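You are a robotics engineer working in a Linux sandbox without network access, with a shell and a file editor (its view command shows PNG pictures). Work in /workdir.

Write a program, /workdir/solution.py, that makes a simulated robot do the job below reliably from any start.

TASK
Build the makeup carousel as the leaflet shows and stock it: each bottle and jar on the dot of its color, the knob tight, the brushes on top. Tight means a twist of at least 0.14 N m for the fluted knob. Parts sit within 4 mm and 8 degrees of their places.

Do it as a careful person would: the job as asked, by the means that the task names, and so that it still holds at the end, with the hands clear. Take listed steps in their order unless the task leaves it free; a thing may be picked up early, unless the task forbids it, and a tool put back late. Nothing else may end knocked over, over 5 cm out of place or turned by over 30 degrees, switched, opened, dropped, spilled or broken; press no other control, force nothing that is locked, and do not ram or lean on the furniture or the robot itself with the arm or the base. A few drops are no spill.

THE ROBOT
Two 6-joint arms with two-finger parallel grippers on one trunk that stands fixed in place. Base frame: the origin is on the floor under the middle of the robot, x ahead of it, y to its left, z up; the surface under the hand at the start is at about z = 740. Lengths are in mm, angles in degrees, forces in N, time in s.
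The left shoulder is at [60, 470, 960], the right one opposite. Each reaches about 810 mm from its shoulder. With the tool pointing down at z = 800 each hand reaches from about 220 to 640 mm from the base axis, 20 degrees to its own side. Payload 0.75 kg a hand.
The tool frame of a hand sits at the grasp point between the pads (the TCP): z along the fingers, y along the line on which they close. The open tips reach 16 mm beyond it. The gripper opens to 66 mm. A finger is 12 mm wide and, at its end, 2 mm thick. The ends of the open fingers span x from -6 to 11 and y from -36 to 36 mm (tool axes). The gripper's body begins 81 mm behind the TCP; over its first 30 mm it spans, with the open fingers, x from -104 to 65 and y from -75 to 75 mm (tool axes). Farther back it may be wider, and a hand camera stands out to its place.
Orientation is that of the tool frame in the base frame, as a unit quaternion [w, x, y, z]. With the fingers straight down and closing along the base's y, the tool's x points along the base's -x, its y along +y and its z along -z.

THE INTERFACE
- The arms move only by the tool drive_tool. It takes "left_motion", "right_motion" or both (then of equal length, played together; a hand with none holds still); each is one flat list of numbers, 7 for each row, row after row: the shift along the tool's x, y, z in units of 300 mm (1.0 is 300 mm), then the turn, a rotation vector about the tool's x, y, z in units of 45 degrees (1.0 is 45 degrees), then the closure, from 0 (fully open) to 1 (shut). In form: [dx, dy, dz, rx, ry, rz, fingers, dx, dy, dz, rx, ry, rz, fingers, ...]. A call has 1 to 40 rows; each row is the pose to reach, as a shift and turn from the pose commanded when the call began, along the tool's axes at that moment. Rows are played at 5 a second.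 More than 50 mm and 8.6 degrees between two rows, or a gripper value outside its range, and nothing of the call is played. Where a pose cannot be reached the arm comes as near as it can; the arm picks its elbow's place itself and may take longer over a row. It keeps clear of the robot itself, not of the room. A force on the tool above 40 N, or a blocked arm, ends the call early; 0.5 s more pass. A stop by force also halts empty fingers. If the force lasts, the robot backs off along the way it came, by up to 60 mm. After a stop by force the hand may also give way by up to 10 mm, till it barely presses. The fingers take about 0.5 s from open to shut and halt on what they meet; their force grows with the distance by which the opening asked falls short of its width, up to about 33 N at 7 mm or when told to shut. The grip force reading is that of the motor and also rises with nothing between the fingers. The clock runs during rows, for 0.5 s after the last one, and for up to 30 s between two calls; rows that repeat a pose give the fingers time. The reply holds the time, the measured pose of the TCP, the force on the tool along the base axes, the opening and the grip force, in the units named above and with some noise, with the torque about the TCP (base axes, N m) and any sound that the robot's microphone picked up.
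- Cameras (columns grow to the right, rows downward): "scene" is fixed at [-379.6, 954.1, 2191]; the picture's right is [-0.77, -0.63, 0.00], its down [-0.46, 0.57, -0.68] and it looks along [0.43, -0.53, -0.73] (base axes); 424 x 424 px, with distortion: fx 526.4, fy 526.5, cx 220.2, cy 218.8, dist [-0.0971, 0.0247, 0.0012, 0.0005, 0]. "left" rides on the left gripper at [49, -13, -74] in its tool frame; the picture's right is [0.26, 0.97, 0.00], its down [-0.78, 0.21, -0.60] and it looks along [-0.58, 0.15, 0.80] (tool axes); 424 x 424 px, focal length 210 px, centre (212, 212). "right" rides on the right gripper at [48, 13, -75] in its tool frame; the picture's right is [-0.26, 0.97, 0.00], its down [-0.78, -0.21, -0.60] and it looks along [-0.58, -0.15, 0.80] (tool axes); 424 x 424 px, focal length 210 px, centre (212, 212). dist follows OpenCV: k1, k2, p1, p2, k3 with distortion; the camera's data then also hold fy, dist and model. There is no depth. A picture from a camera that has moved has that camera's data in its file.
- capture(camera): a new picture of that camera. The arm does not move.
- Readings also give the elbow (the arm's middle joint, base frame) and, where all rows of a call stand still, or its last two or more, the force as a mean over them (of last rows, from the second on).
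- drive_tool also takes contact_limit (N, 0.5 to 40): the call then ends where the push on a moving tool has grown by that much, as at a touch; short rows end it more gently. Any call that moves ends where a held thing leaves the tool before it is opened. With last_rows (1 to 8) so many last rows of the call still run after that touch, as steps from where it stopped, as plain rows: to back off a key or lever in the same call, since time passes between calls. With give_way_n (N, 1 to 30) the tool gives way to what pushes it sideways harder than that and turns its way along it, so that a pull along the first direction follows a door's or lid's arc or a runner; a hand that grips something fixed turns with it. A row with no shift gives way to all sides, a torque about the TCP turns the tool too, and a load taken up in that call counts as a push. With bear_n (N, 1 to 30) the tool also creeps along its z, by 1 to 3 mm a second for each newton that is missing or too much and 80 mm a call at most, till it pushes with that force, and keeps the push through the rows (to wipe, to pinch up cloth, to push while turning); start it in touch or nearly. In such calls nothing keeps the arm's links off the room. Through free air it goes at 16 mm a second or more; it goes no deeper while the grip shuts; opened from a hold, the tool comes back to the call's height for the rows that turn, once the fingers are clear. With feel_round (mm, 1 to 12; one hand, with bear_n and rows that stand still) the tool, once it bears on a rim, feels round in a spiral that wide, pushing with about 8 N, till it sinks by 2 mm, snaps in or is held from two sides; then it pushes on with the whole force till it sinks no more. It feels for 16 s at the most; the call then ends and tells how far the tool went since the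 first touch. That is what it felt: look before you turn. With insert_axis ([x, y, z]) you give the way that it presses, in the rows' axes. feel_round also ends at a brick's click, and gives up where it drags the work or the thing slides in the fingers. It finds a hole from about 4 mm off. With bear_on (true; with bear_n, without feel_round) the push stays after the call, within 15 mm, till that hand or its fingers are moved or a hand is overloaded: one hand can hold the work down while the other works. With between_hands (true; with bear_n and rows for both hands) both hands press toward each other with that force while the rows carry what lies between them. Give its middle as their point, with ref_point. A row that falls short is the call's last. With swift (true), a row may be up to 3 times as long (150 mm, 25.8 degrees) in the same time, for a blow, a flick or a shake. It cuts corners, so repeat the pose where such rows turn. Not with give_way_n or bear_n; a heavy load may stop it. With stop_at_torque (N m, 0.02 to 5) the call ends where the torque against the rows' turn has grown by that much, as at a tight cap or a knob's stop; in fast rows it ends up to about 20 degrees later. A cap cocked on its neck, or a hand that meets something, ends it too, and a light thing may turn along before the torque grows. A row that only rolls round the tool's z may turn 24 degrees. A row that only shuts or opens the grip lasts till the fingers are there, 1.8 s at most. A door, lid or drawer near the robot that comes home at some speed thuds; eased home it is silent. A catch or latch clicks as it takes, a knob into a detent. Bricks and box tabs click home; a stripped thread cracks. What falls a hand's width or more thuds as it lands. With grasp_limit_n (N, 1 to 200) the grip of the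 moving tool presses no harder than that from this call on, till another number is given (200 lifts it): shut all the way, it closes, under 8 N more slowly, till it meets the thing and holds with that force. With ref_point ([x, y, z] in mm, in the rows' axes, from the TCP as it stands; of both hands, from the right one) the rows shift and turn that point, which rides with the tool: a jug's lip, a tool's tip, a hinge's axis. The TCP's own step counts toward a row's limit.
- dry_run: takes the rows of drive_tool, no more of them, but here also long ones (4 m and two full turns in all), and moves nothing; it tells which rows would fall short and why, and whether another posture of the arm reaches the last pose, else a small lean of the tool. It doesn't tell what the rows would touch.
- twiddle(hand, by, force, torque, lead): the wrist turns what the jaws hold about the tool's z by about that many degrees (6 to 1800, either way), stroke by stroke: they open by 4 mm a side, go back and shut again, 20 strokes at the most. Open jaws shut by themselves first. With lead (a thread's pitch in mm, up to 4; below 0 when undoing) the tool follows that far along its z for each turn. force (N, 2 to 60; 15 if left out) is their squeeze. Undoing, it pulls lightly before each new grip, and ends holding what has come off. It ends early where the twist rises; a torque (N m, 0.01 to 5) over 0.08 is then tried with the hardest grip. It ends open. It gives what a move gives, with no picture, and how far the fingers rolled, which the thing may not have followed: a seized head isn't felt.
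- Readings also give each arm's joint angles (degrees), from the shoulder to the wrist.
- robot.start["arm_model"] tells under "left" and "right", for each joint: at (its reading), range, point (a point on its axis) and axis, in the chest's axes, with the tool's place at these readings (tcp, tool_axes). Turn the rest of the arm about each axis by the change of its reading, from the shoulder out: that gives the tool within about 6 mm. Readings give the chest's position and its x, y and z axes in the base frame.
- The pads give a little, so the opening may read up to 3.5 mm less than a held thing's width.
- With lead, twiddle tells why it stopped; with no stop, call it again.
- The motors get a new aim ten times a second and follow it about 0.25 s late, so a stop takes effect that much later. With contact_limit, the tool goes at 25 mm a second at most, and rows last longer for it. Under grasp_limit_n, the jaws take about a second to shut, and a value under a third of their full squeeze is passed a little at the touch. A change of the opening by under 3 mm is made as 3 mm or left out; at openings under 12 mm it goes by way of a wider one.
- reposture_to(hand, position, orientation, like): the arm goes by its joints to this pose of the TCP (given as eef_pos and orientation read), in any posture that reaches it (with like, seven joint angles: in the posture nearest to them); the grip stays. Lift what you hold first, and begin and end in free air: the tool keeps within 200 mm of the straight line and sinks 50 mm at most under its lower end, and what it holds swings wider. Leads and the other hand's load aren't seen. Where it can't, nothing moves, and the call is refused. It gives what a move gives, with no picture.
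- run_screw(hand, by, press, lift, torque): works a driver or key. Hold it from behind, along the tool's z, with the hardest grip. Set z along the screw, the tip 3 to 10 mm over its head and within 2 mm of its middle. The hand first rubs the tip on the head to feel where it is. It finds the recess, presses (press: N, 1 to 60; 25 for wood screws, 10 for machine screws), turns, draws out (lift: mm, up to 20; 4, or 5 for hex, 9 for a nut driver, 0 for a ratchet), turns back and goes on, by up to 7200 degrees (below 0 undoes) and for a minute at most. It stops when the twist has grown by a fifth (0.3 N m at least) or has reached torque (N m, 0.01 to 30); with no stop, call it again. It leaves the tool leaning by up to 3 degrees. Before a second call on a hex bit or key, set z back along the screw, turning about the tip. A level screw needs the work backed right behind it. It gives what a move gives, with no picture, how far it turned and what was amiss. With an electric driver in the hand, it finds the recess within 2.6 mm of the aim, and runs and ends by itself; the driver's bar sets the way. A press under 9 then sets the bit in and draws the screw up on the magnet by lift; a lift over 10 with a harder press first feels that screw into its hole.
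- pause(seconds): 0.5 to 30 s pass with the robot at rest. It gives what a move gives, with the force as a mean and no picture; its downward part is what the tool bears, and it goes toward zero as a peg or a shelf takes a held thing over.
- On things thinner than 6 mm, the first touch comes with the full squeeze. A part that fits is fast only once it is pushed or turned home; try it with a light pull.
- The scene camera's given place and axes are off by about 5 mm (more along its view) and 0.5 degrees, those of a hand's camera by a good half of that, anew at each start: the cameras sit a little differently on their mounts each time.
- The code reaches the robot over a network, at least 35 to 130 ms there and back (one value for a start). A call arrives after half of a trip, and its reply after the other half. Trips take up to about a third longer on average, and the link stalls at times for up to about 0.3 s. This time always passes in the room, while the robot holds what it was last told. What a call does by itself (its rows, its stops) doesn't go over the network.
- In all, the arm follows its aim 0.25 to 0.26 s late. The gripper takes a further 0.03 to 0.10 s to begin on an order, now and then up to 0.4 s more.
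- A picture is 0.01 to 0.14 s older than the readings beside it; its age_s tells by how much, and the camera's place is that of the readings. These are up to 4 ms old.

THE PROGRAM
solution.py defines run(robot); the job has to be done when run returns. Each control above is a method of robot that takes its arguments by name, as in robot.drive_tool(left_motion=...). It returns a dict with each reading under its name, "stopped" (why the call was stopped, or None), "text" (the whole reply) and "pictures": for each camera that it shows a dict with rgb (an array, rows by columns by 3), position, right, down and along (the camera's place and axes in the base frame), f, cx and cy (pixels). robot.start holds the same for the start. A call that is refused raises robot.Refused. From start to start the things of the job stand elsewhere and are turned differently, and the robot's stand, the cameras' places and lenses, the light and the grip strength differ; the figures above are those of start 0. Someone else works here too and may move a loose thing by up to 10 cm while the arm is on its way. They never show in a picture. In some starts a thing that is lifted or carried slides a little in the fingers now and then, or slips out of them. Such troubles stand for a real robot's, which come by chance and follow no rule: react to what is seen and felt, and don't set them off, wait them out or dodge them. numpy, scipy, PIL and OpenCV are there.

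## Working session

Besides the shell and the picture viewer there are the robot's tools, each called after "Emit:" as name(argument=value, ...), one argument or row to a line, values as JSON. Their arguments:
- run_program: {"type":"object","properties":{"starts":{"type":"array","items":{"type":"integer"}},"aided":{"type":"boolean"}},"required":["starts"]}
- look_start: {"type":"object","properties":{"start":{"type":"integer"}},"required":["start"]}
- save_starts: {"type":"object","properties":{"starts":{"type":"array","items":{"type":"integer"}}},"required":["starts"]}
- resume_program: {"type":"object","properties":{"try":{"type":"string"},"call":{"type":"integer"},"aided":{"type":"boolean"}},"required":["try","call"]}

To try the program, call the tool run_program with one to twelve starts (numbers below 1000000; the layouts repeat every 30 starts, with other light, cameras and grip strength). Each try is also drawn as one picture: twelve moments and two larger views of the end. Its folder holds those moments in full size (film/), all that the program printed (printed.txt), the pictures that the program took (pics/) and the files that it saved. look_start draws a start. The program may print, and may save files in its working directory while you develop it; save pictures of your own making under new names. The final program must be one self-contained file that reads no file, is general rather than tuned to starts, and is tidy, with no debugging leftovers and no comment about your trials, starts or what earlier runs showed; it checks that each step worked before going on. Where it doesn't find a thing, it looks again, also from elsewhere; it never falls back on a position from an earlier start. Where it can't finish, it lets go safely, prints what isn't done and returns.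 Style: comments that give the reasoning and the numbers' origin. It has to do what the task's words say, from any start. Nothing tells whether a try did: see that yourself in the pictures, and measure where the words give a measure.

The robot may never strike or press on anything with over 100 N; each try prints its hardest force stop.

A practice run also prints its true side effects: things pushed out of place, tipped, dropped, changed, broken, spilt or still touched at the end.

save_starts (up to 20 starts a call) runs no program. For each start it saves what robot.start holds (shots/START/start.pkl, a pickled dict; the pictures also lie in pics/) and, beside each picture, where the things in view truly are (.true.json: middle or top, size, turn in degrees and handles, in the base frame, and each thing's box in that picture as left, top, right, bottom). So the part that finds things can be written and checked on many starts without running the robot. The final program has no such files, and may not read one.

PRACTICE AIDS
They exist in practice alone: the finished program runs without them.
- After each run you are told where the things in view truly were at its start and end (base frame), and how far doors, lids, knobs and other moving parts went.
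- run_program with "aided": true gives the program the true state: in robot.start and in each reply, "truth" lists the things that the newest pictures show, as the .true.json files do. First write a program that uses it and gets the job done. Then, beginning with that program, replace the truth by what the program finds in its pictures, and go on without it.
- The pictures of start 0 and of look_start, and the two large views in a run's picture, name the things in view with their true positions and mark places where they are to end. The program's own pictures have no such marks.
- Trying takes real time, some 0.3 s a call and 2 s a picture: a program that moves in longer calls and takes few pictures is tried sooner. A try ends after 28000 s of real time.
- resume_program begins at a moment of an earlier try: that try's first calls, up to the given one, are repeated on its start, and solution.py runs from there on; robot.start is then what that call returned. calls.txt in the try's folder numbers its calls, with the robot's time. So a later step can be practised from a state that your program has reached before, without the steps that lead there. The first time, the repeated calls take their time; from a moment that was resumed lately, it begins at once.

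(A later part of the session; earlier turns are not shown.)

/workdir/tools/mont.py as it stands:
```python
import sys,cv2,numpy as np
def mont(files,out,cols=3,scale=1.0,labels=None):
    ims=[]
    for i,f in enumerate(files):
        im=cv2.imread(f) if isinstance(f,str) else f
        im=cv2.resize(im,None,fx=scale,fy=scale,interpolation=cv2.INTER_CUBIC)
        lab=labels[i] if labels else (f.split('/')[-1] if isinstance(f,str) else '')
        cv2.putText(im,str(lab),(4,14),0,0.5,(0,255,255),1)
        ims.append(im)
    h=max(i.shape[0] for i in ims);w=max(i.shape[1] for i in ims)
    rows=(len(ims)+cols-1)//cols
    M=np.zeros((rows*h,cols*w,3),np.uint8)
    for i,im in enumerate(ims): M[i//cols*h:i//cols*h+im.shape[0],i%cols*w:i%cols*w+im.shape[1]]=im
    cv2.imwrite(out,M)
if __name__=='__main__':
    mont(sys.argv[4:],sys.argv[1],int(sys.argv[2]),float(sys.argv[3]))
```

View /workdir/v/b.png

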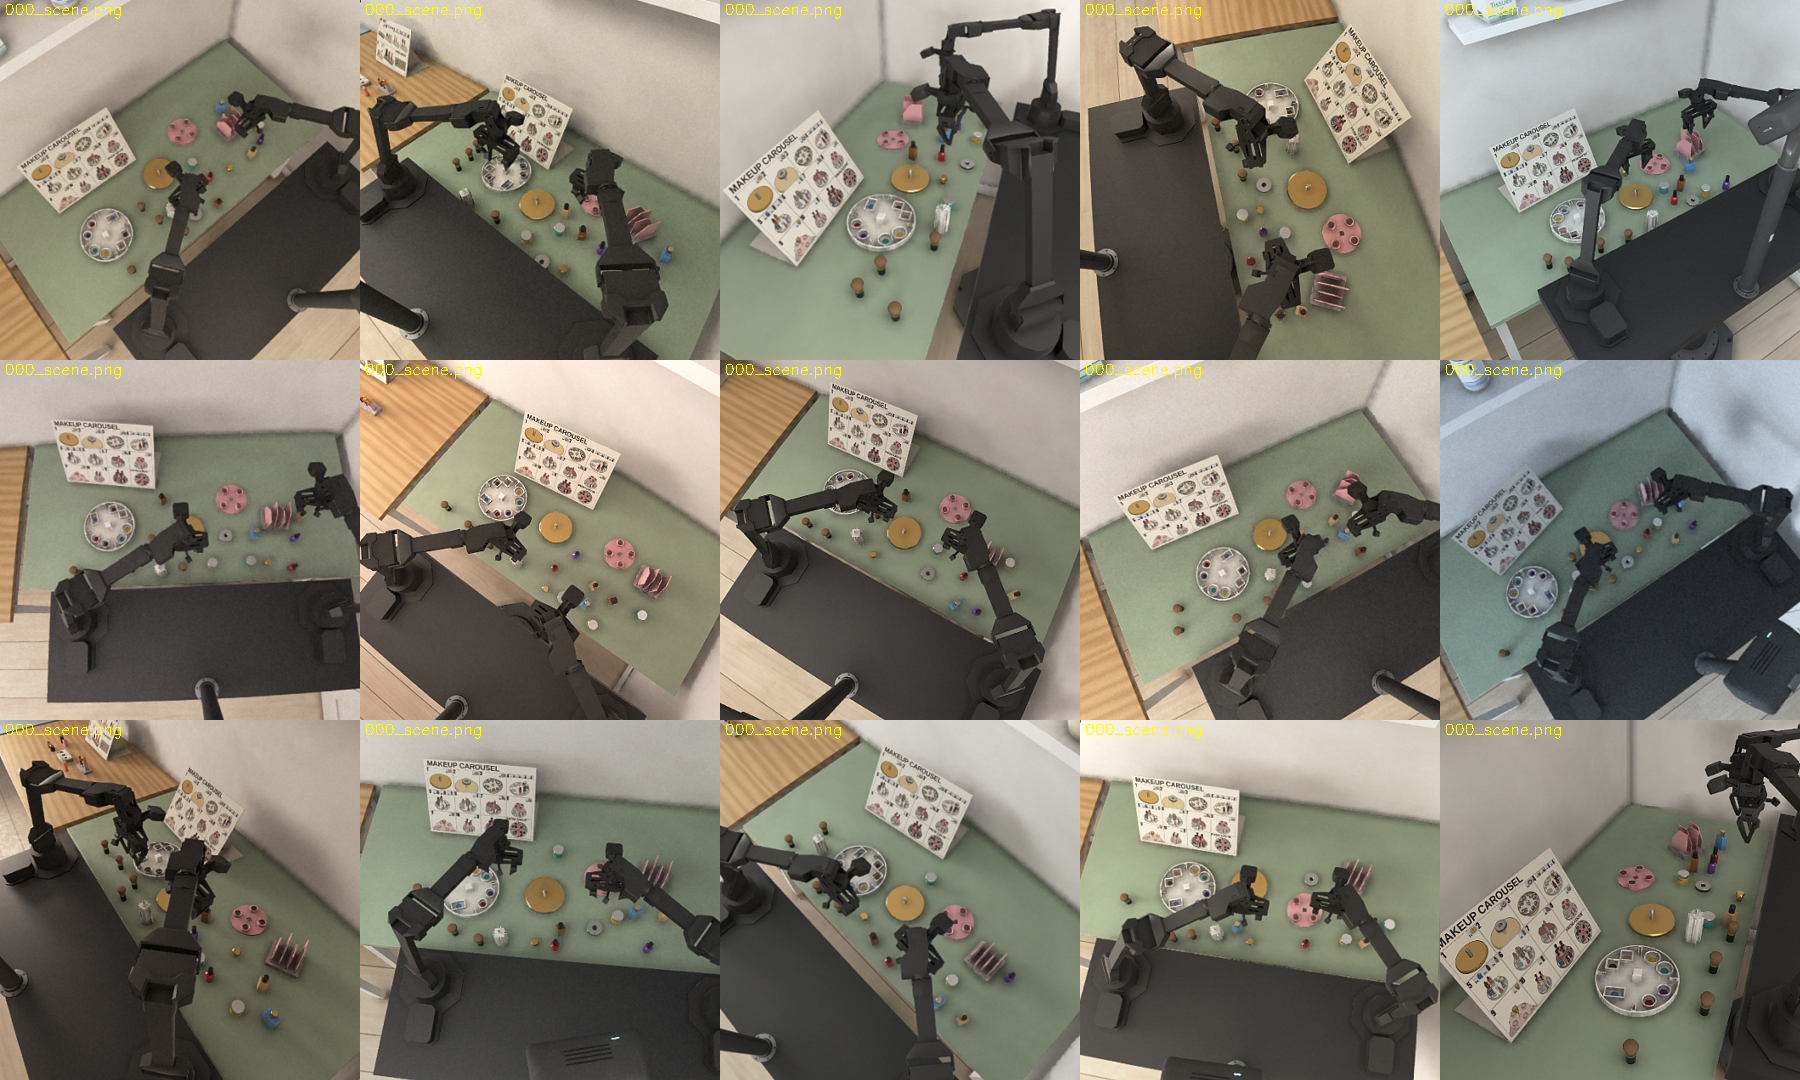

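```bash
cd /workdir; cat > tools/base0.py <<'E'
import numpy as np, cv2, pickle, json, time
from scipy.spatial.transform import Rotation as Rot
def q2R(q): return Rot.from_quat([q[1],q[2],q[3],q[0]]).as_matrix()
def Rz(a): return Rot.from_euler('z',a,degrees=True).as_matrix()
def Ry(a): return Rot.from_euler('y',a,degrees=True).as_matrix()
def Rx(a): return Rot.from_euler('x',a,degrees=True).as_matrix()
DOWN=np.diag([-1.,1,-1])
LOG=[]
class Arm:
    def __init__(s,robot,side):
        s.r=robot;s.side=side;s.last=robot.start
        s.p=np.array(s.last[side+'_eef_pos'],float);s.R=q2R(s.last[side+'_orientation']);s.g=0.
    def meas(s): return np.array(s.last[s.side+'_eef_pos'],float),q2R(s.last[s.side+'_orientation'])
    def rows(s,p,R,g,step=40,hold=0):
        d=s.R.T@(np.array(p,float)-s.p);w=Rot.from_matrix(s.R.T@R).as_rotvec(degrees=True)
        n=max(1,int(np.ceil(max(np.linalg.norm(d)/step,np.linalg.norm(w)/8))))
        out=[]
        for i in list(range(1,n+1))+[n]*hold: out+=list(d*i/n/300)+list(w*i/n/45)+[g]
        return [float(x) for x in out]
    def go(s,p,R=None,g=None,step=40,hold=0,**kw):
        R=s.R if R is None else R; g=s.g if g is None else g
        r=s.r.drive_tool(**{s.side+'_motion':s.rows(p,R,g,step,hold)},**kw)
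        s.p=np.array(p,float);s.R=R;s.g=g;s.last=r
        mp,mR=s.meas()
        print(s.side,'t',r['time'],'cmd',s.p.round(1),'err',(mp-s.p).round(1),Rot.from_matrix(mR@R.T).as_rotvec(degrees=True).round(1),'F',r[s.side+'_force'],'gap',r[s.side+'_finger_gap'],'stop',r['stopped'],list(r.get('pictures',{})))
        return r
    def cap(s,cam=None,tag=''):
        r=s.r.capture(camera=cam or s.side)
        LOG.append((tag,cam or s.side,r))
        return r['pictures'][cam or s.side]
def dump():
    pickle.dump(LOG,open('log.pkl','wb'))
E
cat tools/base0.py > solution.py; cat >> solution.py <<'E'
def run(robot):
    L=Arm(robot,'left')
    r=L.go([400,330,1050],DOWN)
    print(r['text'])
    L.cap()
    for y in (230,330,430):
        for x,z in ((560,980),(600,920)):
            L.go([x,y,z],Ry(-0)@DOWN)
            L.cap()
    print(LOG[-1][2]['text'])
    dump()
E
python3 - <<'E'
import pickle,numpy as np,cv2
d=pickle.load(open('shots/0/start.pkl','rb'))['pictures']
def ray(p,u,v):
    K=np.array([[p['f'],0,p['cx']],[0,p.get('fy',p['f']),p['cy']],[0,0,1]])
    n=cv2.undistortPoints(np.array([[[u,v]]],float),K,p.get('dist',np.zeros(5)))[0,0]
    r=n[0]*p['right']+n[1]*p['down']+p['along'];return r/np.linalg.norm(r)
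def tri(obs):
    A=0;b=0
    for p,u,v in obs:
        r=ray(p,u,v);M=np.eye(3)-np.outer(r,r);A=A+M;b=b+M@p['position']
    return np.linalg.solve(A,b)
print(tri([(d['scene'],229/1.4,322/1.4),(d['left'],(866-594)/1.4,333/1.4)]))
print(tri([(d['scene'],184/1.4,219/1.4),(d['left'],(817-594)/1.4,531/1.4)]))
p=d['scene'];r=ray(p,96/1.4,411/1.4);print(p['position']+r*(740-p['position'][2])/r[2])
E
```

```text
[615.071406    75.28510862 732.24430952]
[ 756.71649118   51.1253168  1000.26540712]
[650.89473347 496.17287024 740.        ]
```

```bash
cd /workdir; cat tools/base0.py > solution.py; cat >> solution.py <<'E'
def run(robot):
    L=Arm(robot,'left')
    r=L.go([400,330,1050],DOWN)
    print(r['text'])
    L.cap()
    R=Ry(-45)@DOWN
    L.go([500,280,1000],R);L.cap()
    for x,z in ((650,1010),(615,940),(585,880)):
        for y in (150,270,390):
            L.go([x,y,z],R)
            L.cap()
    print(LOG[-1][2]['text'])
    L.go([400,330,1050],DOWN)
    dump()
E
```

```text
(no output)
```

Emit:
run_program(
  starts=[0],
  aided=true,
)

```text
start 0: the program ran to its end; ended at 21 s after 23 calls; force stops 0; side effects: none; picture: runs/004_start0/film.png
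truly, at the start (base frame, mm): carousel foot middle [556.0, -73.0, 766.0], turned -91.0 degrees; glide ring middle [406.0, -239.0, 746.0], turned -111.0 degrees; big turntable middle [445.0, 191.0, 759.0], turned -89.0 degrees; nail lacquer middle [319.0, -371.0, 777.0], turned -127.0 degrees; nail lacquer middle [334.0, -449.0, 777.0], turned 37.0 degrees; balm jar middle [421.0, -139.0, 760.0], turned 176.0 degrees; balm jar middle [526.0, -587.0, 760.0], turned 145.0 degrees; foundation bottle middle [298.0, -202.0, 781.0], turned 89.0 degrees; foundation bottle middle [244.0, -381.0, 781.0], turned -79.0 degrees; perfume bottle middle [356.0, -519.0, 779.0], turned -39.0 degrees; grooved column middle [286.0, -44.0, 801.0], turned -9.0 degrees; divider middle [491.0, -403.0, 794.0], turned 0.0 degrees; divider middle [491.0, -431.0, 794.0], turned 180.0 degrees; divider middle [491.0, -459.0, 794.0], turned 0.0 degrees; divider middle [491.0, -487.0, 794.0], turned 180.0 degrees; top deck middle [555.0, -294.0, 750.0], turned 174.0 degrees
truly, at the end (base frame, mm): carousel foot middle [556.0, -73.0, 766.0], turned -91.0 degrees; glide ring middle [406.0, -239.0, 746.0], turned -111.0 degrees; big turntable middle [445.0, 191.0, 759.0], turned -89.0 degrees; nail lacquer middle [319.0, -371.0, 777.0], turned -127.0 degrees; nail lacquer middle [334.0, -449.0, 777.0], turned 37.0 degrees; balm jar middle [421.0, -139.0, 760.0], turned 176.0 degrees; balm jar middle [526.0, -587.0, 760.0], turned 145.0 degrees; foundation bottle middle [298.0, -202.0, 781.0], turned 89.0 degrees; foundation bottle middle [244.0, -381.0, 781.0], turned -79.0 degrees; perfume bottle middle [356.0, -519.0, 779.0], turned -39.0 degrees; grooved column middle [286.0, -44.0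, 801.0], turned -9.0 degrees; divider middle [491.0, -403.0, 794.0], turned 0.0 degrees; divider middle [491.0, -431.0, 794.0], turned 180.0 degrees; divider middle [491.0, -459.0, 794.0], turned 0.0 degrees; divider middle [491.0, -487.0, 794.0], turned 180.0 degrees; top deck middle [555.0, -294.0, 750.0], turned 174.0 degrees
left t 2.4 cmd [ 400.  330. 1050.] err [ 2.6 -1.3 -4. ] [-0.2  0.6  0.3] F [10.0, -4.2, 3.3] gap 65.9 stop None []
time: 2.4
left_eef_pos: [402.6, 328.7, 1046.0]
left_orientation: [-0.005, -0.003, 1.0, -0.002]
left_force: [10.0, -4.2, 3.3]
left_torque: [0.14, 0.12, 0.0]
left_finger_gap: 65.9
left_grip_force: 0.0
left_joint angles: [22.2, 2.5, 0.0, 89.7, 0.5, 88.4, 22.4]
left_elbow: [127.0, 443.1, 1257.0]
right_eef_pos: [371.0, -284.7, 1052.0]
right_orientation: [-0.005, -0.001, 1.0, -0.004]
right_force: [-0.5, 0.1, 0.1]
right_torque: [-0.02, -0.07, -0.01]
right_finger_gap: 65.9
right_grip_force: 0.0
right_joint angles: [30.8, 1.0, 0.0, 90.4, -0.1, 89.4, 30.7]
right_elbow: [114.9, -436.9, 1259.0]
left joints allow a turn about the tool's z of: [190.0, -150.0]
chest position: [-0.1, 0.2, 960.1]
chest axes: [[1.0, 0.0, 0.0], [0.0, 1.0, 0.0], [0.0, 0.0, 1.0]]
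left t 4.5 cmd [ 500.  280. 1000.] err [ 0.  -1.1  3.7] [-1.2 -0.   0.4] F [1.6, 0.3, 4.6] gap 65.9 stop None []
left t 6.3 cmd [ 650.  150. 1010.] err [-1.4  1.5 -1.7] [-0.4  0.5  0.1] F [-13.3, 10.3, -3.5] gap 65.9 stop None []
left t 7.6 cmd [ 650.  270. 1010.] err [  0.9   0.7 -14.4] [-0.3  1.5  0.6] F [13.8, -6.9, -0.9] gap 65.9 stop None []
left t 8.9 cmd [ 650.  390. 1010.] err [ -0.4   1.9 -12.6] [-0.6  1.6  0.5] F [13.2, -2.9, -0.2] gap 65.9 stop None []
left t 11.0 cmd [615. 150. 940.] err [-2.2 -2.1 -2.1] [-0.5  0.7 -0.2] F [-9.6, 9.0, -0.4] gap 65.9 stop None []
left t 12.4 cmd [615. 270. 940.] err [  0.8   0.3 -12.1] [-0.2  1.3  0.5] F [11.3, -5.8, -2.6] gap 65.9 stop None []
left t 13.7 cmd [615. 390. 940.] err [ -0.1   0.  -12.6] [-0.5  1.6  0.4] F [11.1, -3.1, -2.8] gap 65.9 stop None []
left t 15.8 cmd [585. 150. 880.] err [-4.3 -2.3  0.5] [-0.5  0.5 -0.3] F [-7.6, 7.4, 2.2] gap 65.9 stop None []
left t 17.1 cmd [585. 270. 880.] err [ -1.7   0.3 -10.5] [-0.3  1.2  0.6] F [10.4, -5.9, -3.3] gap 65.9 stop None []
left t 18.5 cmd [585. 390. 880.] err [ -1.4  -1.6 -10.3] [-0.6  1.2  0.5] F [8.7, -3.2, -4.8] gap 65.9 stop None []
taken
left t 20.8 cmd [ 400.  330. 1050.] err [ 0.1  2.8 -8. ] [-0.2  1.   0. ] F [0.6, -0.1, -4.0] gap 65.9 stop None []
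```

```bash
cd /workdir; ls -R runs/004_start0 | head -70; cat runs/004_start0/calls.txt | head -5; python3 - <<'E'
import sys,cv2,glob
sys.path.insert(0,'tools')
from mont import mont
fs=sorted(glob.glob('runs/004_start0/pics/*left.png'))
mont([cv2.rotate(cv2.imread(f),cv2.ROTATE_180) for f in fs[-10:]],'v/a.png',4,1.1)
E
```

```text
runs/004_start0:
calls.txt
film
film.png
log.pkl
pics
printed.txt
solution.py

runs/004_start0/film:
00_0s.png
01_0s.png
02_6s.png
03_6s.png
04_6s.png
05_12s.png
06_12s.png
07_18s.png
08_18s.png
09_18s.png
10_21s.png
11_21s.png

runs/004_start0/pics:
000_left.json
000_left.png
000_right.json
000_right.png
000_scene.json
000_scene.png
002_left.json
002_left.png
004_left.json
004_left.png
007_left.json
007_left.png
009_left.json
009_left.png
011_left.json
011_left.png
013_left.json
013_left.png
016_left.json
016_left.png
018_left.json
018_left.png
020_left.json
020_left.png
022_left.json
022_left.png
025_left.json
025_left.png
1 2.4 s drive_tool
2 2.5 s capture
3 4.5 s drive_tool
4 4.7 s capture
5 6.3 s drive_tool
```

View /workdir/v/a.png

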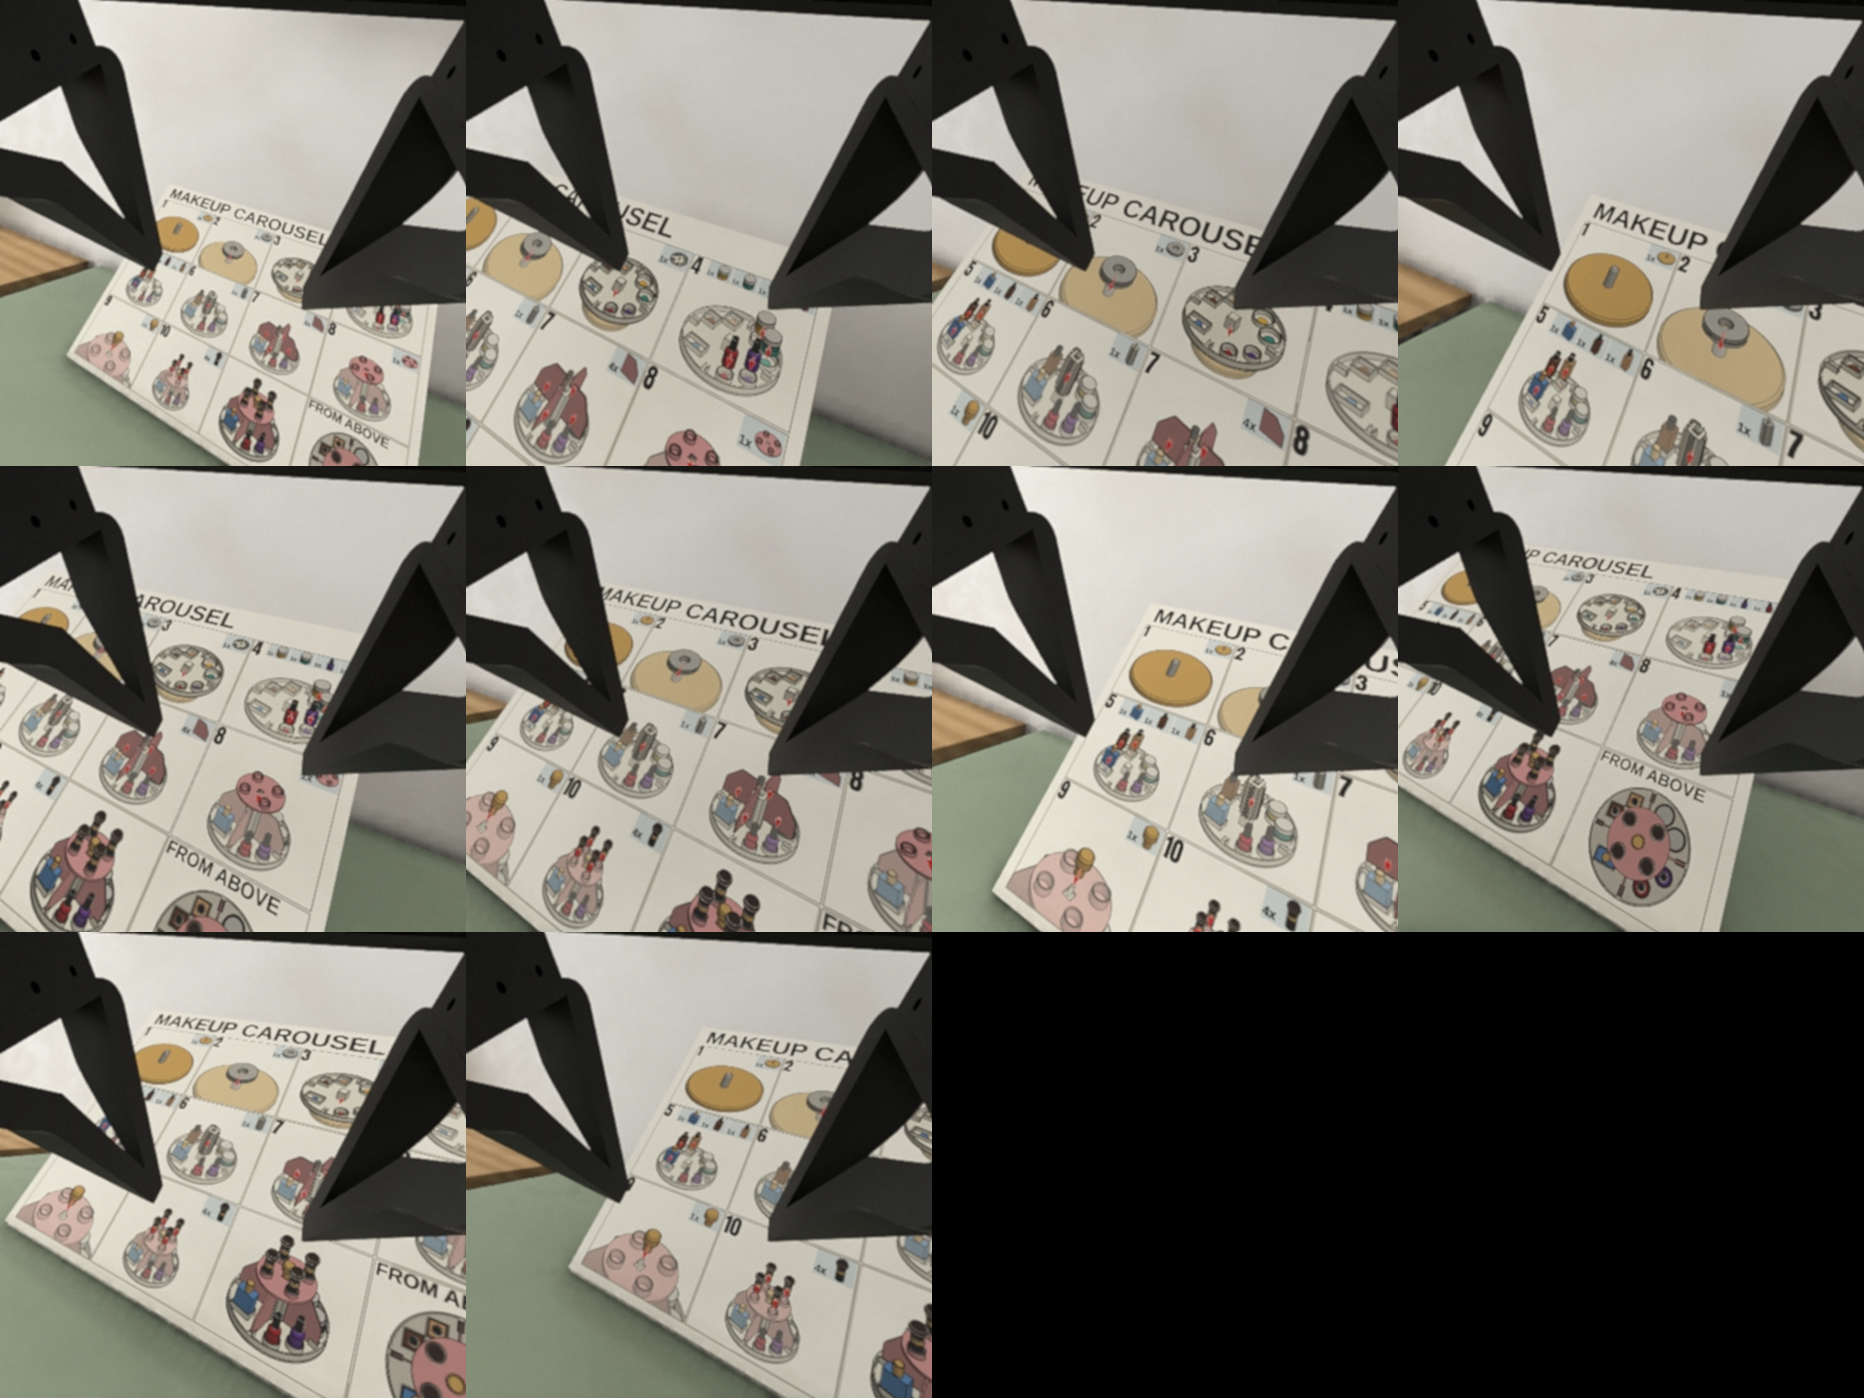

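View /workdir/runs/004_start0/film.png

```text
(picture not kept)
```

```bash
cd /workdir; python3 - <<'E'
import pickle,cv2,numpy as np
for s in range(30):
    d=pickle.load(open(f'shots/{s}/start.pkl','rb'))
    o=[]
    for c in ['left','right']:
        p=d['pictures'][c];g=cv2.cvtColor(p['rgb'],cv2.COLOR_RGB2GRAY).astype(float)
        gx=np.hypot(cv2.Sobel(g,-1,1,0),cv2.Sobel(g,-1,0,1));gb=cv2.GaussianBlur(g,(0,0),2);gy=np.hypot(cv2.Sobel(gb,-1,1,0),cv2.Sobel(gb,-1,0,1))
        from scipy.spatial.transform import Rotation as Rot
        q=d[c+'_orientation'];R=Rot.from_quat([*q[1:],q[0]]).as_matrix()
        o.append(f"{c} sh {np.percentile(gx,99)/np.percentile(gy,99):.2f} f {p['f']} c {p['cx']},{p['cy']} {'dist' in p} pos {(R.T@(p['position']-d[c+'_eef_pos'])).round(1)} al {(R.T@p['along']).round(3)}")
    print(s,*o)
E
```

```text
0 left sh 1.83 f 210.2 c 212.0,212.0 False pos [ 49.7 -13.3 -73.4] al [-0.577  0.153  0.802] right sh 2.25 f 210.2 c 212.0,212.0 False pos [ 49.1  12.5 -74.3] al [-0.577 -0.153  0.802]
1 left sh 2.63 f 210.2 c 212.0,212.0 False pos [ 47.5 -13.5 -74. ] al [-0.575  0.152  0.804] right sh 2.09 f 210.2 c 212.0,212.0 False pos [ 48.   11.8 -74.3] al [-0.575 -0.155  0.803]
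2 left sh 2.10 f 210.2 c 212.0,212.0 False pos [ 47.9 -12.  -73.7] al [-0.575  0.153  0.804] right sh 1.75 f 210.2 c 212.0,212.0 False pos [ 47.7  13.3 -74.3] al [-0.575 -0.152  0.804]
3 left sh 2.94 f 210.2 c 212.0,212.0 False pos [ 48.3 -12.1 -73.9] al [-0.577  0.152  0.803] right sh 2.10 f 210.2 c 212.0,212.0 False pos [ 48.   13.4 -74.4] al [-0.576 -0.154  0.803]
4 left sh 2.59 f 210.2 c 212.0,212.0 False pos [ 48.6 -13.7 -73.8] al [-0.578  0.151  0.802] right sh 2.08 f 210.2 c 212.0,212.0 False pos [ 49.3  12.2 -74.5] al [-0.576 -0.155  0.803]
5 left sh 2.40 f 210.2 c 212.0,212.0 False pos [ 48.1 -12.5 -73.8] al [-0.577  0.154  0.802] right sh 1.74 f 210.2 c 212.0,212.0 False pos [ 47.3  13.5 -74.5] al [-0.577 -0.153  0.803]
6 left sh 3.08 f 210.2 c 212.0,212.0 False pos [ 49.1 -13.2 -73.8] al [-0.576  0.153  0.803] right sh 2.06 f 210.2 c 212.0,212.0 False pos [ 49.3  13.3 -74.2] al [-0.576 -0.153  0.803]
7 left sh 2.56 f 210.2 c 212.0,212.0 False pos [ 47.6 -13.  -74.3] al [-0.576  0.152  0.803] right sh 1.88 f 210.2 c 212.0,212.0 False pos [ 47.9  12.1 -74.5] al [-0.576 -0.153  0.803]
8 left sh 2.07 f 210.2 c 212.0,212.0 False pos [ 48.5 -12.1 -74.1] al [-0.577  0.154  0.802] right sh 2.37 f 210.2 c 212.0,212.0 False pos [ 48.3  13.5 -74.3] al [-0.578 -0.153  0.802]
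9 left sh 2.23 f 210.2 c 212.0,212.0 False pos [ 47.8 -13.1 -73.9] al [-0.576  0.151  0.803] right sh 2.14 f 210.2 c 212.0,212.0 False pos [ 47.6  12.4 -74.4] al [-0.575 -0.154  0.804]
10 left sh 2.87 f 210.2 c 212.0,212.0 False pos [ 48.1 -13.5 -73.7] al [-0.577  0.152  0.803] right sh 1.72 f 210.2 c 212.0,212.0 False pos [ 49.   12.  -73.9] al [-0.576 -0.153  0.803]
11 left sh 2.83 f 210.2 c 212.0,212.0 False pos [ 48.7 -13.9 -73.7] al [-0.577  0.155  0.802] right sh 1.90 f 210.2 c 212.0,212.0 False pos [ 49.3  12.3 -74.4] al [-0.576 -0.152  0.803]
12 left sh 1.92 f 210.2 c 212.0,212.0 False pos [ 47.5 -12.7 -74.3] al [-0.576  0.156  0.802] right sh 2.07 f 210.2 c 212.0,212.0 False pos [ 47.1  13.3 -74.3] al [-0.576 -0.152  0.803]
13 left sh 2.70 f 210.2 c 212.0,212.0 False pos [ 47.9 -12.3 -74. ] al [-0.576  0.152  0.803] right sh 2.19 f 210.2 c 212.0,212.0 False pos [ 47.7  13.6 -74.3] al [-0.576 -0.155  0.803]
14 left sh 3.16 f 210.2 c 212.0,212.0 False pos [ 47.5 -12.4 -73.6] al [-0.575  0.152  0.804] right sh 1.88 f 210.2 c 212.0,212.0 False pos [ 46.9  12.4 -74.5] al [-0.575 -0.154  0.803]
15 left sh 2.53 f 210.2 c 212.0,212.0 False pos [ 47.5 -13.6 -74. ] al [-0.576  0.153  0.803] right sh 2.70 f 210.2 c 212.0,212.0 False pos [ 47.9  11.9 -74.5] al [-0.577 -0.154  0.802]
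16 left sh 2.96 f 210.2 c 212.0,212.0 False pos [ 47.8 -12.3 -73.9] al [-0.577  0.152  0.803] right sh 2.52 f 210.2 c 212.0,212.0 False pos [ 47.5  13.5 -74.4] al [-0.577 -0.154  0.803]
17 left sh 2.98 f 210.2 c 212.0,212.0 False pos [ 48.9 -12.3 -74.1] al [-0.577  0.154  0.803] right sh 1.67 f 210.2 c 212.0,212.0 False pos [ 48.4  13.8 -74.3] al [-0.575 -0.153  0.803]
18 left sh 2.81 f 210.2 c 212.0,212.0 False pos [ 48.9 -13.3 -74.1] al [-0.576  0.153  0.803] right sh 2.47 f 210.2 c 212.0,212.0 False pos [ 49.2  12.7 -74.4] al [-0.576 -0.154  0.803]
19 left sh 2.30 f 210.2 c 212.0,212.0 False pos [ 49.1 -12.8 -73.9] al [-0.576  0.153  0.803] right sh 2.21 f 210.2 c 212.0,212.0 False pos [ 49.1  13.5 -74.3] al [-0.576 -0.152  0.803]
20 left sh 2.38 f 210.2 c 212.0,212.0 False pos [ 48.3 -12.2 -74. ] al [-0.577  0.152  0.802] right sh 2.16 f 210.2 c 212.0,212.0 False pos [ 47.8  13.4 -74.2] al [-0.577 -0.152  0.802]
21 left sh 3.01 f 210.2 c 212.0,212.0 False pos [ 48.1 -12.3 -73.6] al [-0.576  0.156  0.802] right sh 1.82 f 210.2 c 212.0,212.0 False pos [ 47.6  13.7 -74.2] al [-0.577 -0.151  0.803]
22 left sh 3.06 f 210.2 c 212.0,212.0 False pos [ 48.4 -12.1 -73.8] al [-0.575  0.154  0.803] right sh 1.88 f 210.2 c 212.0,212.0 False pos [ 47.9  13.6 -74.2] al [-0.576 -0.152  0.803]
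23 left sh 2.57 f 210.2 c 212.0,212.0 False pos [ 48.3 -12.3 -73.9] al [-0.576  0.153  0.803] right sh 1.85 f 210.2 c 212.0,212.0 False pos [ 48.   13.6 -74. ] al [-0.576 -0.154  0.803]
24 left sh 3.23 f 210.2 c 212.0,212.0 False pos [ 48.4 -13.3 -74. ] al [-0.575  0.153  0.804] right sh 2.26 f 210.2 c 212.0,212.0 False pos [ 48.9  12.7 -74.1] al [-0.576 -0.152  0.803]
25 left sh 2.36 f 210.2 c 212.0,212.0 False pos [ 47.1 -13.1 -74. ] al [-0.576  0.154  0.803] right sh 2.08 f 210.2 c 212.0,212.0 False pos [ 47.5  11.7 -74.4] al [-0.577 -0.152  0.803]
26 left sh 2.43 f 210.2 c 212.0,212.0 False pos [ 48.6 -12.2 -74.1] al [-0.574  0.155  0.804] right sh 2.03 f 210.2 c 212.0,212.0 False pos [ 48.2  13.5 -74.4] al [-0.575 -0.151  0.804]
27 left sh 2.49 f 210.2 c 212.0,212.0 False pos [ 48.8 -12.8 -73.8] al [-0.575  0.154  0.803] right sh 2.04 f 210.2 c 212.0,212.0 False pos [ 49.1  13.6 -74.2] al [-0.578 -0.153  0.802]
28 left sh 1.94 f 210.2 c 212.0,212.0 False pos [ 48.2 -12.3 -73.9] al [-0.575  0.152  0.804] right sh 1.94 f 210.2 c 212.0,212.0 False pos [ 47.7  13.6 -74.2] al [-0.577 -0.155  0.802]
29 left sh 2.22 f 210.2 c 212.0,212.0 False pos [ 47.3 -12.7 -73.8] al [-0.577  0.154  0.802] right sh 1.83 f 210.2 c 212.0,212.0 False pos [ 47.1  12.4 -74.2] al [-0.576 -0.153  0.803]
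```

```bash
cd /workdir; cat >> tools/base0.py <<'E'
CAMP={'left':np.array([48.3,-12.9,-74.]),'right':np.array([48.3,12.9,-74.])}
def camR(side):
    s=1 if side=='left' else -1
    a=np.array([-.576,.153*s,.803]);r=np.array([.257*s,.966,0]);a/=np.linalg.norm(a);r-=a*(r@a);r/=np.linalg.norm(r)
    return np.stack([r,np.cross(a,r),a],1)
def lookpose(side,t,dist,R,px=(212,115)):
    d=camR(side)@np.array([(px[0]-212)/210.2,(px[1]-212)/210.2,1]);d/=np.linalg.norm(d)
    return np.array(t,float)-R@(d*dist+CAMP[side])
def look(A,t,dist,yaw=0,pitch=0,px=(212,115),tag=''):
    R=Rz(yaw)@Ry(-pitch)@DOWN
    A.go(lookpose(A.side,t,dist,R,px),R,hold=1);return A.cap(tag=tag)
E
cat tools/base0.py > solution.py; cat >> solution.py <<'E'
def run(robot):
    L=Arm(robot,'left');Rr=Arm(robot,'right')
    T=[450,412,760]
    L.go([400,330,1000],DOWN)
    for d,y,p in ((260,0,0),(220,0,-10),(220,-90,-10),(220,60,-10),(220,0,30),(220,-60,30)):
        look(L,T,d,y,p,tag='tt')
    for dx,dy in ((0,0),(70,0),(0,70),(-70,0),(0,-70)):
        look(L,[450+dx,412+dy,760],140,0,-10,tag='ttc')
    L.go([400,330,1000],DOWN)
    for d,y,p in ((130,-40,-10),(130,-40,10),(130,-10,25)):
        look(L,[353,202,862],d,y,p,tag='col')
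    look(L,[353,202,810],190,-40,35,tag='col')
    L.go([400,230,1000],DOWN)
    look(L,[495,176,770],190,-30,0,tag='foot')
    look(L,[495,176,770],190,0,25,tag='foot')
    L.go([350,450,1050],DOWN)
    for d,y,p in ((160,30,-10),(160,30,20),(160,30,45)):
        look(Rr,[629,-20,750],d,y,p,tag='deck')
    Rr.go([450,-150,1000],DOWN)
    for d,y,p in ((220,-34,-10),(220,56,-10),(220,56,35),(200,10,30)):
        look(Rr,[511,-286,800],d,y,p,tag='div')
    Rr.go([400,-150,1000],DOWN)
    for n,t in (('ring',[385,-61,746]),('jar',[463,-68,770]),('found',[446,-155,790]),('nail',[381,-171,790]),('perf',[385,-366,790])):
        look(Rr,t,160,30,-5,tag=n)
        look(Rr,t,170,30,25,tag=n)
    dump()
E
```

```text
(no output)
```

Emit:
run_program(
  starts=[16],
  aided=true,
)

```text
start 16: the program ran to its end; ended at 78 s after 74 calls; force stops 0; side effects: none; picture: runs/005_start16/film.png
truly, at the start (base frame, mm): carousel foot middle [495.0, 176.0, 766.0], turned -86.0 degrees; glide ring middle [385.0, -61.0, 746.0], turned -95.0 degrees; big turntable middle [450.0, 412.0, 759.0], turned -163.0 degrees; nail lacquer middle [386.0, -238.0, 777.0], turned 141.0 degrees; nail lacquer middle [381.0, -171.0, 777.0], turned -21.0 degrees; balm jar middle [327.0, 123.0, 760.0], turned -56.0 degrees; balm jar middle [463.0, -68.0, 760.0], turned 125.0 degrees; foundation bottle middle [263.0, 102.0, 781.0], turned 62.0 degrees; foundation bottle middle [446.0, -155.0, 781.0], turned 104.0 degrees; perfume bottle middle [385.0, -366.0, 779.0], turned -44.0 degrees; grooved column middle [353.0, 202.0, 801.0], turned 179.0 degrees; divider middle [534.0, -252.0, 794.0], turned -34.0 degrees; divider middle [519.0, -275.0, 794.0], turned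 146.0 degrees; divider middle [503.0, -298.0, 794.0], turned -34.0 degrees; divider middle [488.0, -321.0, 794.0], turned 146.0 degrees; top deck middle [629.0, -20.0, 750.0], turned -130.0 degrees
truly, at the end (base frame, mm): carousel foot middle [495.0, 176.0, 766.0], turned -86.0 degrees; glide ring middle [385.0, -61.0, 746.0], turned -95.0 degrees; big turntable middle [450.0, 412.0, 759.0], turned -163.0 degrees; nail lacquer middle [386.0, -238.0, 777.0], turned 141.0 degrees; nail lacquer middle [381.0, -171.0, 777.0], turned -21.0 degrees; balm jar middle [327.0, 123.0, 760.0], turned -56.0 degrees; balm jar middle [463.0, -68.0, 760.0], turned 125.0 degrees; foundation bottle middle [263.0, 102.0, 781.0], turned 62.0 degrees; foundation bottle middle [446.0, -155.0, 781.0], turned 104.0 degrees; perfume bottle middle [385.0, -366.0, 779.0], turned -44.0 degrees; grooved column middle [353.0, 202.0, 801.0], turned 179.0 degrees; divider middle [519.0, -275.0, 794.0], turned 146.0 degrees; divider middle [503.0, -298.0, 794.0], turned -34.0 degrees; top deck middle [629.0, -20.0, 750.0], turned -130.0 degrees; kabuki brush middle [268.0, 302.0, 775.0], turned 46.0 degrees; kabuki brush middle [258.0, 440.0, 775.0], turned -98.0 degrees
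7, 9.6, -2.5] gap 66.0 stop None []
right t 51.5 cmd [ 450. -150. 1000.] err [-243.8   -8.4   87.8] [  0.3  -5.9 -17.4] F [0.1, -0.6, -6.4] gap 66.0 stop None []
right t 53.4 cmd [ 534.5 -303.5  938.4] err [-287.4  -24.8   96.2] [  1.   -5.5 -17.2] F [5.7, 4.2, 3.6] gap 66.0 stop None []
right t 56.7 cmd [ 528.5 -262.5  938.4] err [-276.6  -26.9   97.1] [  1.7  -5.5 -17.9] F [-5.4, -4.6, -5.4] gap 66.0 stop None []
right t 58.4 cmd [ 469.  -350.7  918.5] err [-261.1   25.1   96.2] [-14.5   9.3 -18.4] F [2.5, 0.4, -6.4] gap 66.0 stop stopped in row 6 (right hand): the arm was blocked (upper arm on something outside); the commanded pose is now the measured one []
right t 59.5 cmd [ 458.9 -297.6  909.8] err [-248.4  -26.8  102. ] [-7.8 10.3 23. ] F [0.9, 3.0, 0.4] gap 66.0 stop stopped in row 3 (right hand): the arm was blocked; the commanded pose is now the measured one []
right t 61.3 cmd [ 400. -150. 1000.] err [-288.6  -47.4   97.4] [-7.7  9.5 23. ] F [-1.7, -7.9, -5.6] gap 66.0 stop None []
right t 63.1 cmd [407.9 -53.  826.8] err [-348.7  -79.8   95.3] [-7.6  9.1 22.7] F [0.3, 1.2, 4.9] gap 66.0 stop None []
right t 64.8 cmd [364.7 -77.3 835.9] err [-334.6  -91.9  101.9] [-8.4  9.5 22.8] F [-1.5, 8.1, 1.3] gap 66.0 stop None []
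right t 66.6 cmd [485.9 -60.  850.8] err [-351.9  -47.7   76.5] [-7.9  9.4 22.8] F [-2.7, -10.5, -1.2] gap 66.0 stop None []
right t 68.3 cmd [442.7 -84.3 859.9] err [-335.1  -58.9   85.3] [-8.4  9.9 23. ] F [1.0, 8.9, 0.0] gap 66.0 stop None []
right t 70.0 cmd [ 468.9 -147.   870.8] err [-314.8  -44.9   89.2] [-7.9  9.4 22.9] F [-4.2, -7.9, -2.5] gap 66.0 stop None []
right t 71.8 cmd [ 425.7 -171.3  879.9] err [-297.6  -54.9  100. ] [-8.   9.8 22.8] F [1.8, 6.8, 2.1] gap 66.0 stop None []
right t 73.5 cmd [ 403.9 -163.   870.8] err [-301.3  -67.5  102.5] [-7.9  9.3 23.1] F [-2.7, -7.9, -2.1] gap 66.0 stop None []
right t 75.2 cmd [ 360.7 -187.3  879.9] err [-282.8  -77.4  110.8] [-8.7  9.7 21.7] F [3.5, 14.4, 2.2] gap 66.0 stop None []
right t 76.4 cmd [ 407.9 -358.   870.8] err [-340.6   74.3  109.9] [ 6.6 -7.4 29.8] F [-3.3, 3.1, -3.3] gap 66.0 stop stopped in row 3 (right hand): the arm was blocked (upper arm on something outside); the commanded pose is now the measured one []
right t 77.5 cmd [ 364.7 -382.3  879.9] err [-291.7   90.2   87.6] [-16.   13.   25.5] F [0.1, 2.0, -2.8] gap 66.0 stop stopped in row 3 (right hand): the arm was blocked (upper arm on something outside); the commanded pose is now the measured one []
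```

```bash
cd /workdir; head -32 runs/005_start16/printed.txt | cut -c1-260; python3 - <<'E'
import sys,cv2,pickle
sys.path.insert(0,'tools')
from mont import mont
L=pickle.load(open('runs/005_start16/log.pkl','rb'))
ims=[r['pictures'][c]['rgb'][...,::-1].copy() for t,c,r in L]
mont(ims[:12],'v/a.png',4,1.1,[f'{i}' for i in range(12)])
E
```

```text
left t 2.0 cmd [ 400.  330. 1000.] err [-0.2 -0.8  1.9] [-0.5  0.2  0.2] F [4.3, -1.9, 3.2] gap 66.0 stop None []
left t 3.4 cmd [446.9 411.3 940.5] err [-2.3 -3.3  1.6] [-0.8  0.3  0.1] F [-3.1, 0.6, 2.0] gap 66.0 stop None []
left t 4.7 cmd [479.2 413.4 898.4] err [-3.3 -3.7 -1.2] [-0.7  0.1 -0.2] F [-11.0, 0.4, -1.3] gap 66.0 stop None []
left t 8.1 cmd [451.4 382.8 898.4] err [-0.3 -2.3 -7.2] [-0.7  1.2  0.4] F [11.2, -2.9, -1.6] gap 66.0 stop None []
left t 12.9 cmd [463.4 438.  898.4] err [-0.8 -2.5 -8.3] [-0.9  1.4 -0.5] F [12.2, -1.5, -2.1] gap 66.0 stop None []
left t 15.6 cmd [383.5 413.4 884.8] err [-0.7 -2.3 -2.9] [-0.9  1.   0.7] F [8.3, -2.2, -2.7] gap 66.0 stop None []
left t 18.2 cmd [417.9 470.3 884.8] err [-3.  -4.8 -2. ] [-1.3  0.4 -0.2] F [-4.5, -1.0, -0.1] gap 66.0 stop None []
left t 20.9 cmd [481.2 417.6 818.5] err [-3.2 -4.4 -1.5] [-0.9  0.3  0.2] F [-9.9, 0.6, 1.6] gap 66.0 stop None []
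left t 22.2 cmd [551.2 417.6 818.5] err [-3.8 -4.9 -2.5] [-0.9  0.4  0.3] F [-12.0, 0.5, 0.6] gap 66.0 stop None []
left t 23.7 cmd [481.2 487.6 818.5] err [ -2.6  -5.9 -11.9] [-1.1  1.4  0.6] F [11.9, 1.2, -3.4] gap 66.0 stop None []
left t 25.2 cmd [411.2 417.6 818.5] err [-0.8 -4.5 -7.9] [-0.6  1.3 -0.1] F [10.7, -0.5, -4.0] gap 66.0 stop None []
left t 26.7 cmd [481.2 347.6 818.5] err [-1.9 -2.9 -1.2] [-0.6  0.3  0. ] F [-10.4, 2.8, 1.6] gap 66.0 stop None []
left t 28.5 cmd [ 400.  330. 1000.] err [ 1.7 -2.1 -5. ] [-0.7  0.7  0.1] F [9.6, -2.9, 0.3] gap 66.0 stop None []
left t 30.5 cmd [381.  186.4 910.5] err [-1.   0.1 -0. ] [-0.3  0.1  0.2] F [-8.1, 7.4, -0.8] gap 66.0 stop None []
left t 32.0 cmd [366.9 198.3 918.4] err [ 0.4 -1.  -5.3] [0.1 0.7 0.3] F [8.3, -6.9, -1.1] gap 66.0 stop None []
left t 33.9 cmd [352.  208.3 919.8] err [ 0.8 -1.  -3.4] [0.1 0.7 0.1] F [6.0, -7.1, -0.9] gap 66.0 stop None []
left t 35.6 cmd [312.4 239.9 907.9] err [ 0.6 -2.2 -0.3] [-0.   0.3 -0. ] F [6.1, -4.7, -1.2] gap 66.0 stop None []
left t 37.8 cmd [ 400.  230. 1000.] err [-2.5  1.3 -1. ] [-0.5 -0.2 -0.3] F [-8.2, 5.4, -2.7] gap 66.0 stop None []
left t 39.6 cmd [505.7 173.2 882. ] err [ 1.1 -0.3 -1.9] [-0.3  0.3  0.1] F [-12.4, 8.1, -2.1] gap 66.0 stop None []
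left t 41.5 cmd [457.4 178.9 876. ] err [-0.5 -2.1 -8.5] [ 0.1  1.3 -0.1] F [8.1, -8.6, -2.7] gap 66.0 stop None []
left t 44.0 cmd [ 350.  450. 1050.] err [-1.1  1.  -7.4] [-0.8  1.   0.2] F [1.6, -0.7, -5.5] gap 66.0 stop None []
right t 45.7 cmd [657.9  -8.5 828.5] err [-194.6  -72.4  119.3] [  1.3  -5.6 -17.7] F [-11.2, -10.0, -1.0] gap 66.0 stop None []
right t 47.5 cmd [620.3 -30.2 833.3] err [-200.5  -61.5  106. ] [ -0.   -4.8 -17.5] F [9.2, 12.5, 0.4] gap 66.0 stop None []
right t 49.2 cmd [590.9 -47.2 820.2] err [-201.2  -52.7  106.1] [  0.5  -5.4 -17.9] F [4.7, 9.6, -2.5] gap 66.0 stop None []
right t 51.5 cmd [ 450. -150. 1000.] err [-243.8   -8.4   87.8] [  0.3  -5.9 -17.4] F [0.1, -0.6, -6.4] gap 66.0 stop None []
right t 53.4 cmd [ 534.5 -303.5  938.4] err [-287.4  -24.8   96.2] [  1.   -5.5 -17.2] F [5.7, 4.2, 3.6] gap 66.0 stop None []
right t 56.7 cmd [ 528.5 -262.5  938.4] err [-276.6  -26.9   97.1] [  1.7  -5.5 -17.9] F [-5.4, -4.6, -5.4] gap 66.0 stop None []
right t 58.4 cmd [ 469.  -350.7  918.5] err [-261.1   25.1   96.2] [-14.5   9.3 -18.4] F [2.5, 0.4, -6.4] gap 66.0 stop stopped in row 6 (right hand): the arm was blocked (upper arm on something outside); the commanded pose is now the measured one []
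right t 59.5 cmd [ 458.9 -297.6  909.8] err [-248.4  -26.8  102. ] [-7.8 10.3 23. ] F [0.9, 3.0, 0.4] gap 66.0 stop stopped in row 3 (right hand): the arm was blocked; the commanded pose is now the measured one []
right t 61.3 cmd [ 400. -150. 1000.] err [-288.6  -47.4   97.4] [-7.7  9.5 23. ] F [-1.7, -7.9, -5.6] gap 66.0 stop None []
right t 63.1 cmd [407.9 -53.  826.8] err [-348.7  -79.8   95.3] [-7.6  9.1 22.7] F [0.3, 1.2, 4.9] gap 66.0 stop None []
right t 64.8 cmd [364.7 -77.3 835.9] err [-334.6  -91.9  101.9] [-8.4  9.5 22.8] F [-1.5, 8.1, 1.3] gap 66.0 stop None []
```

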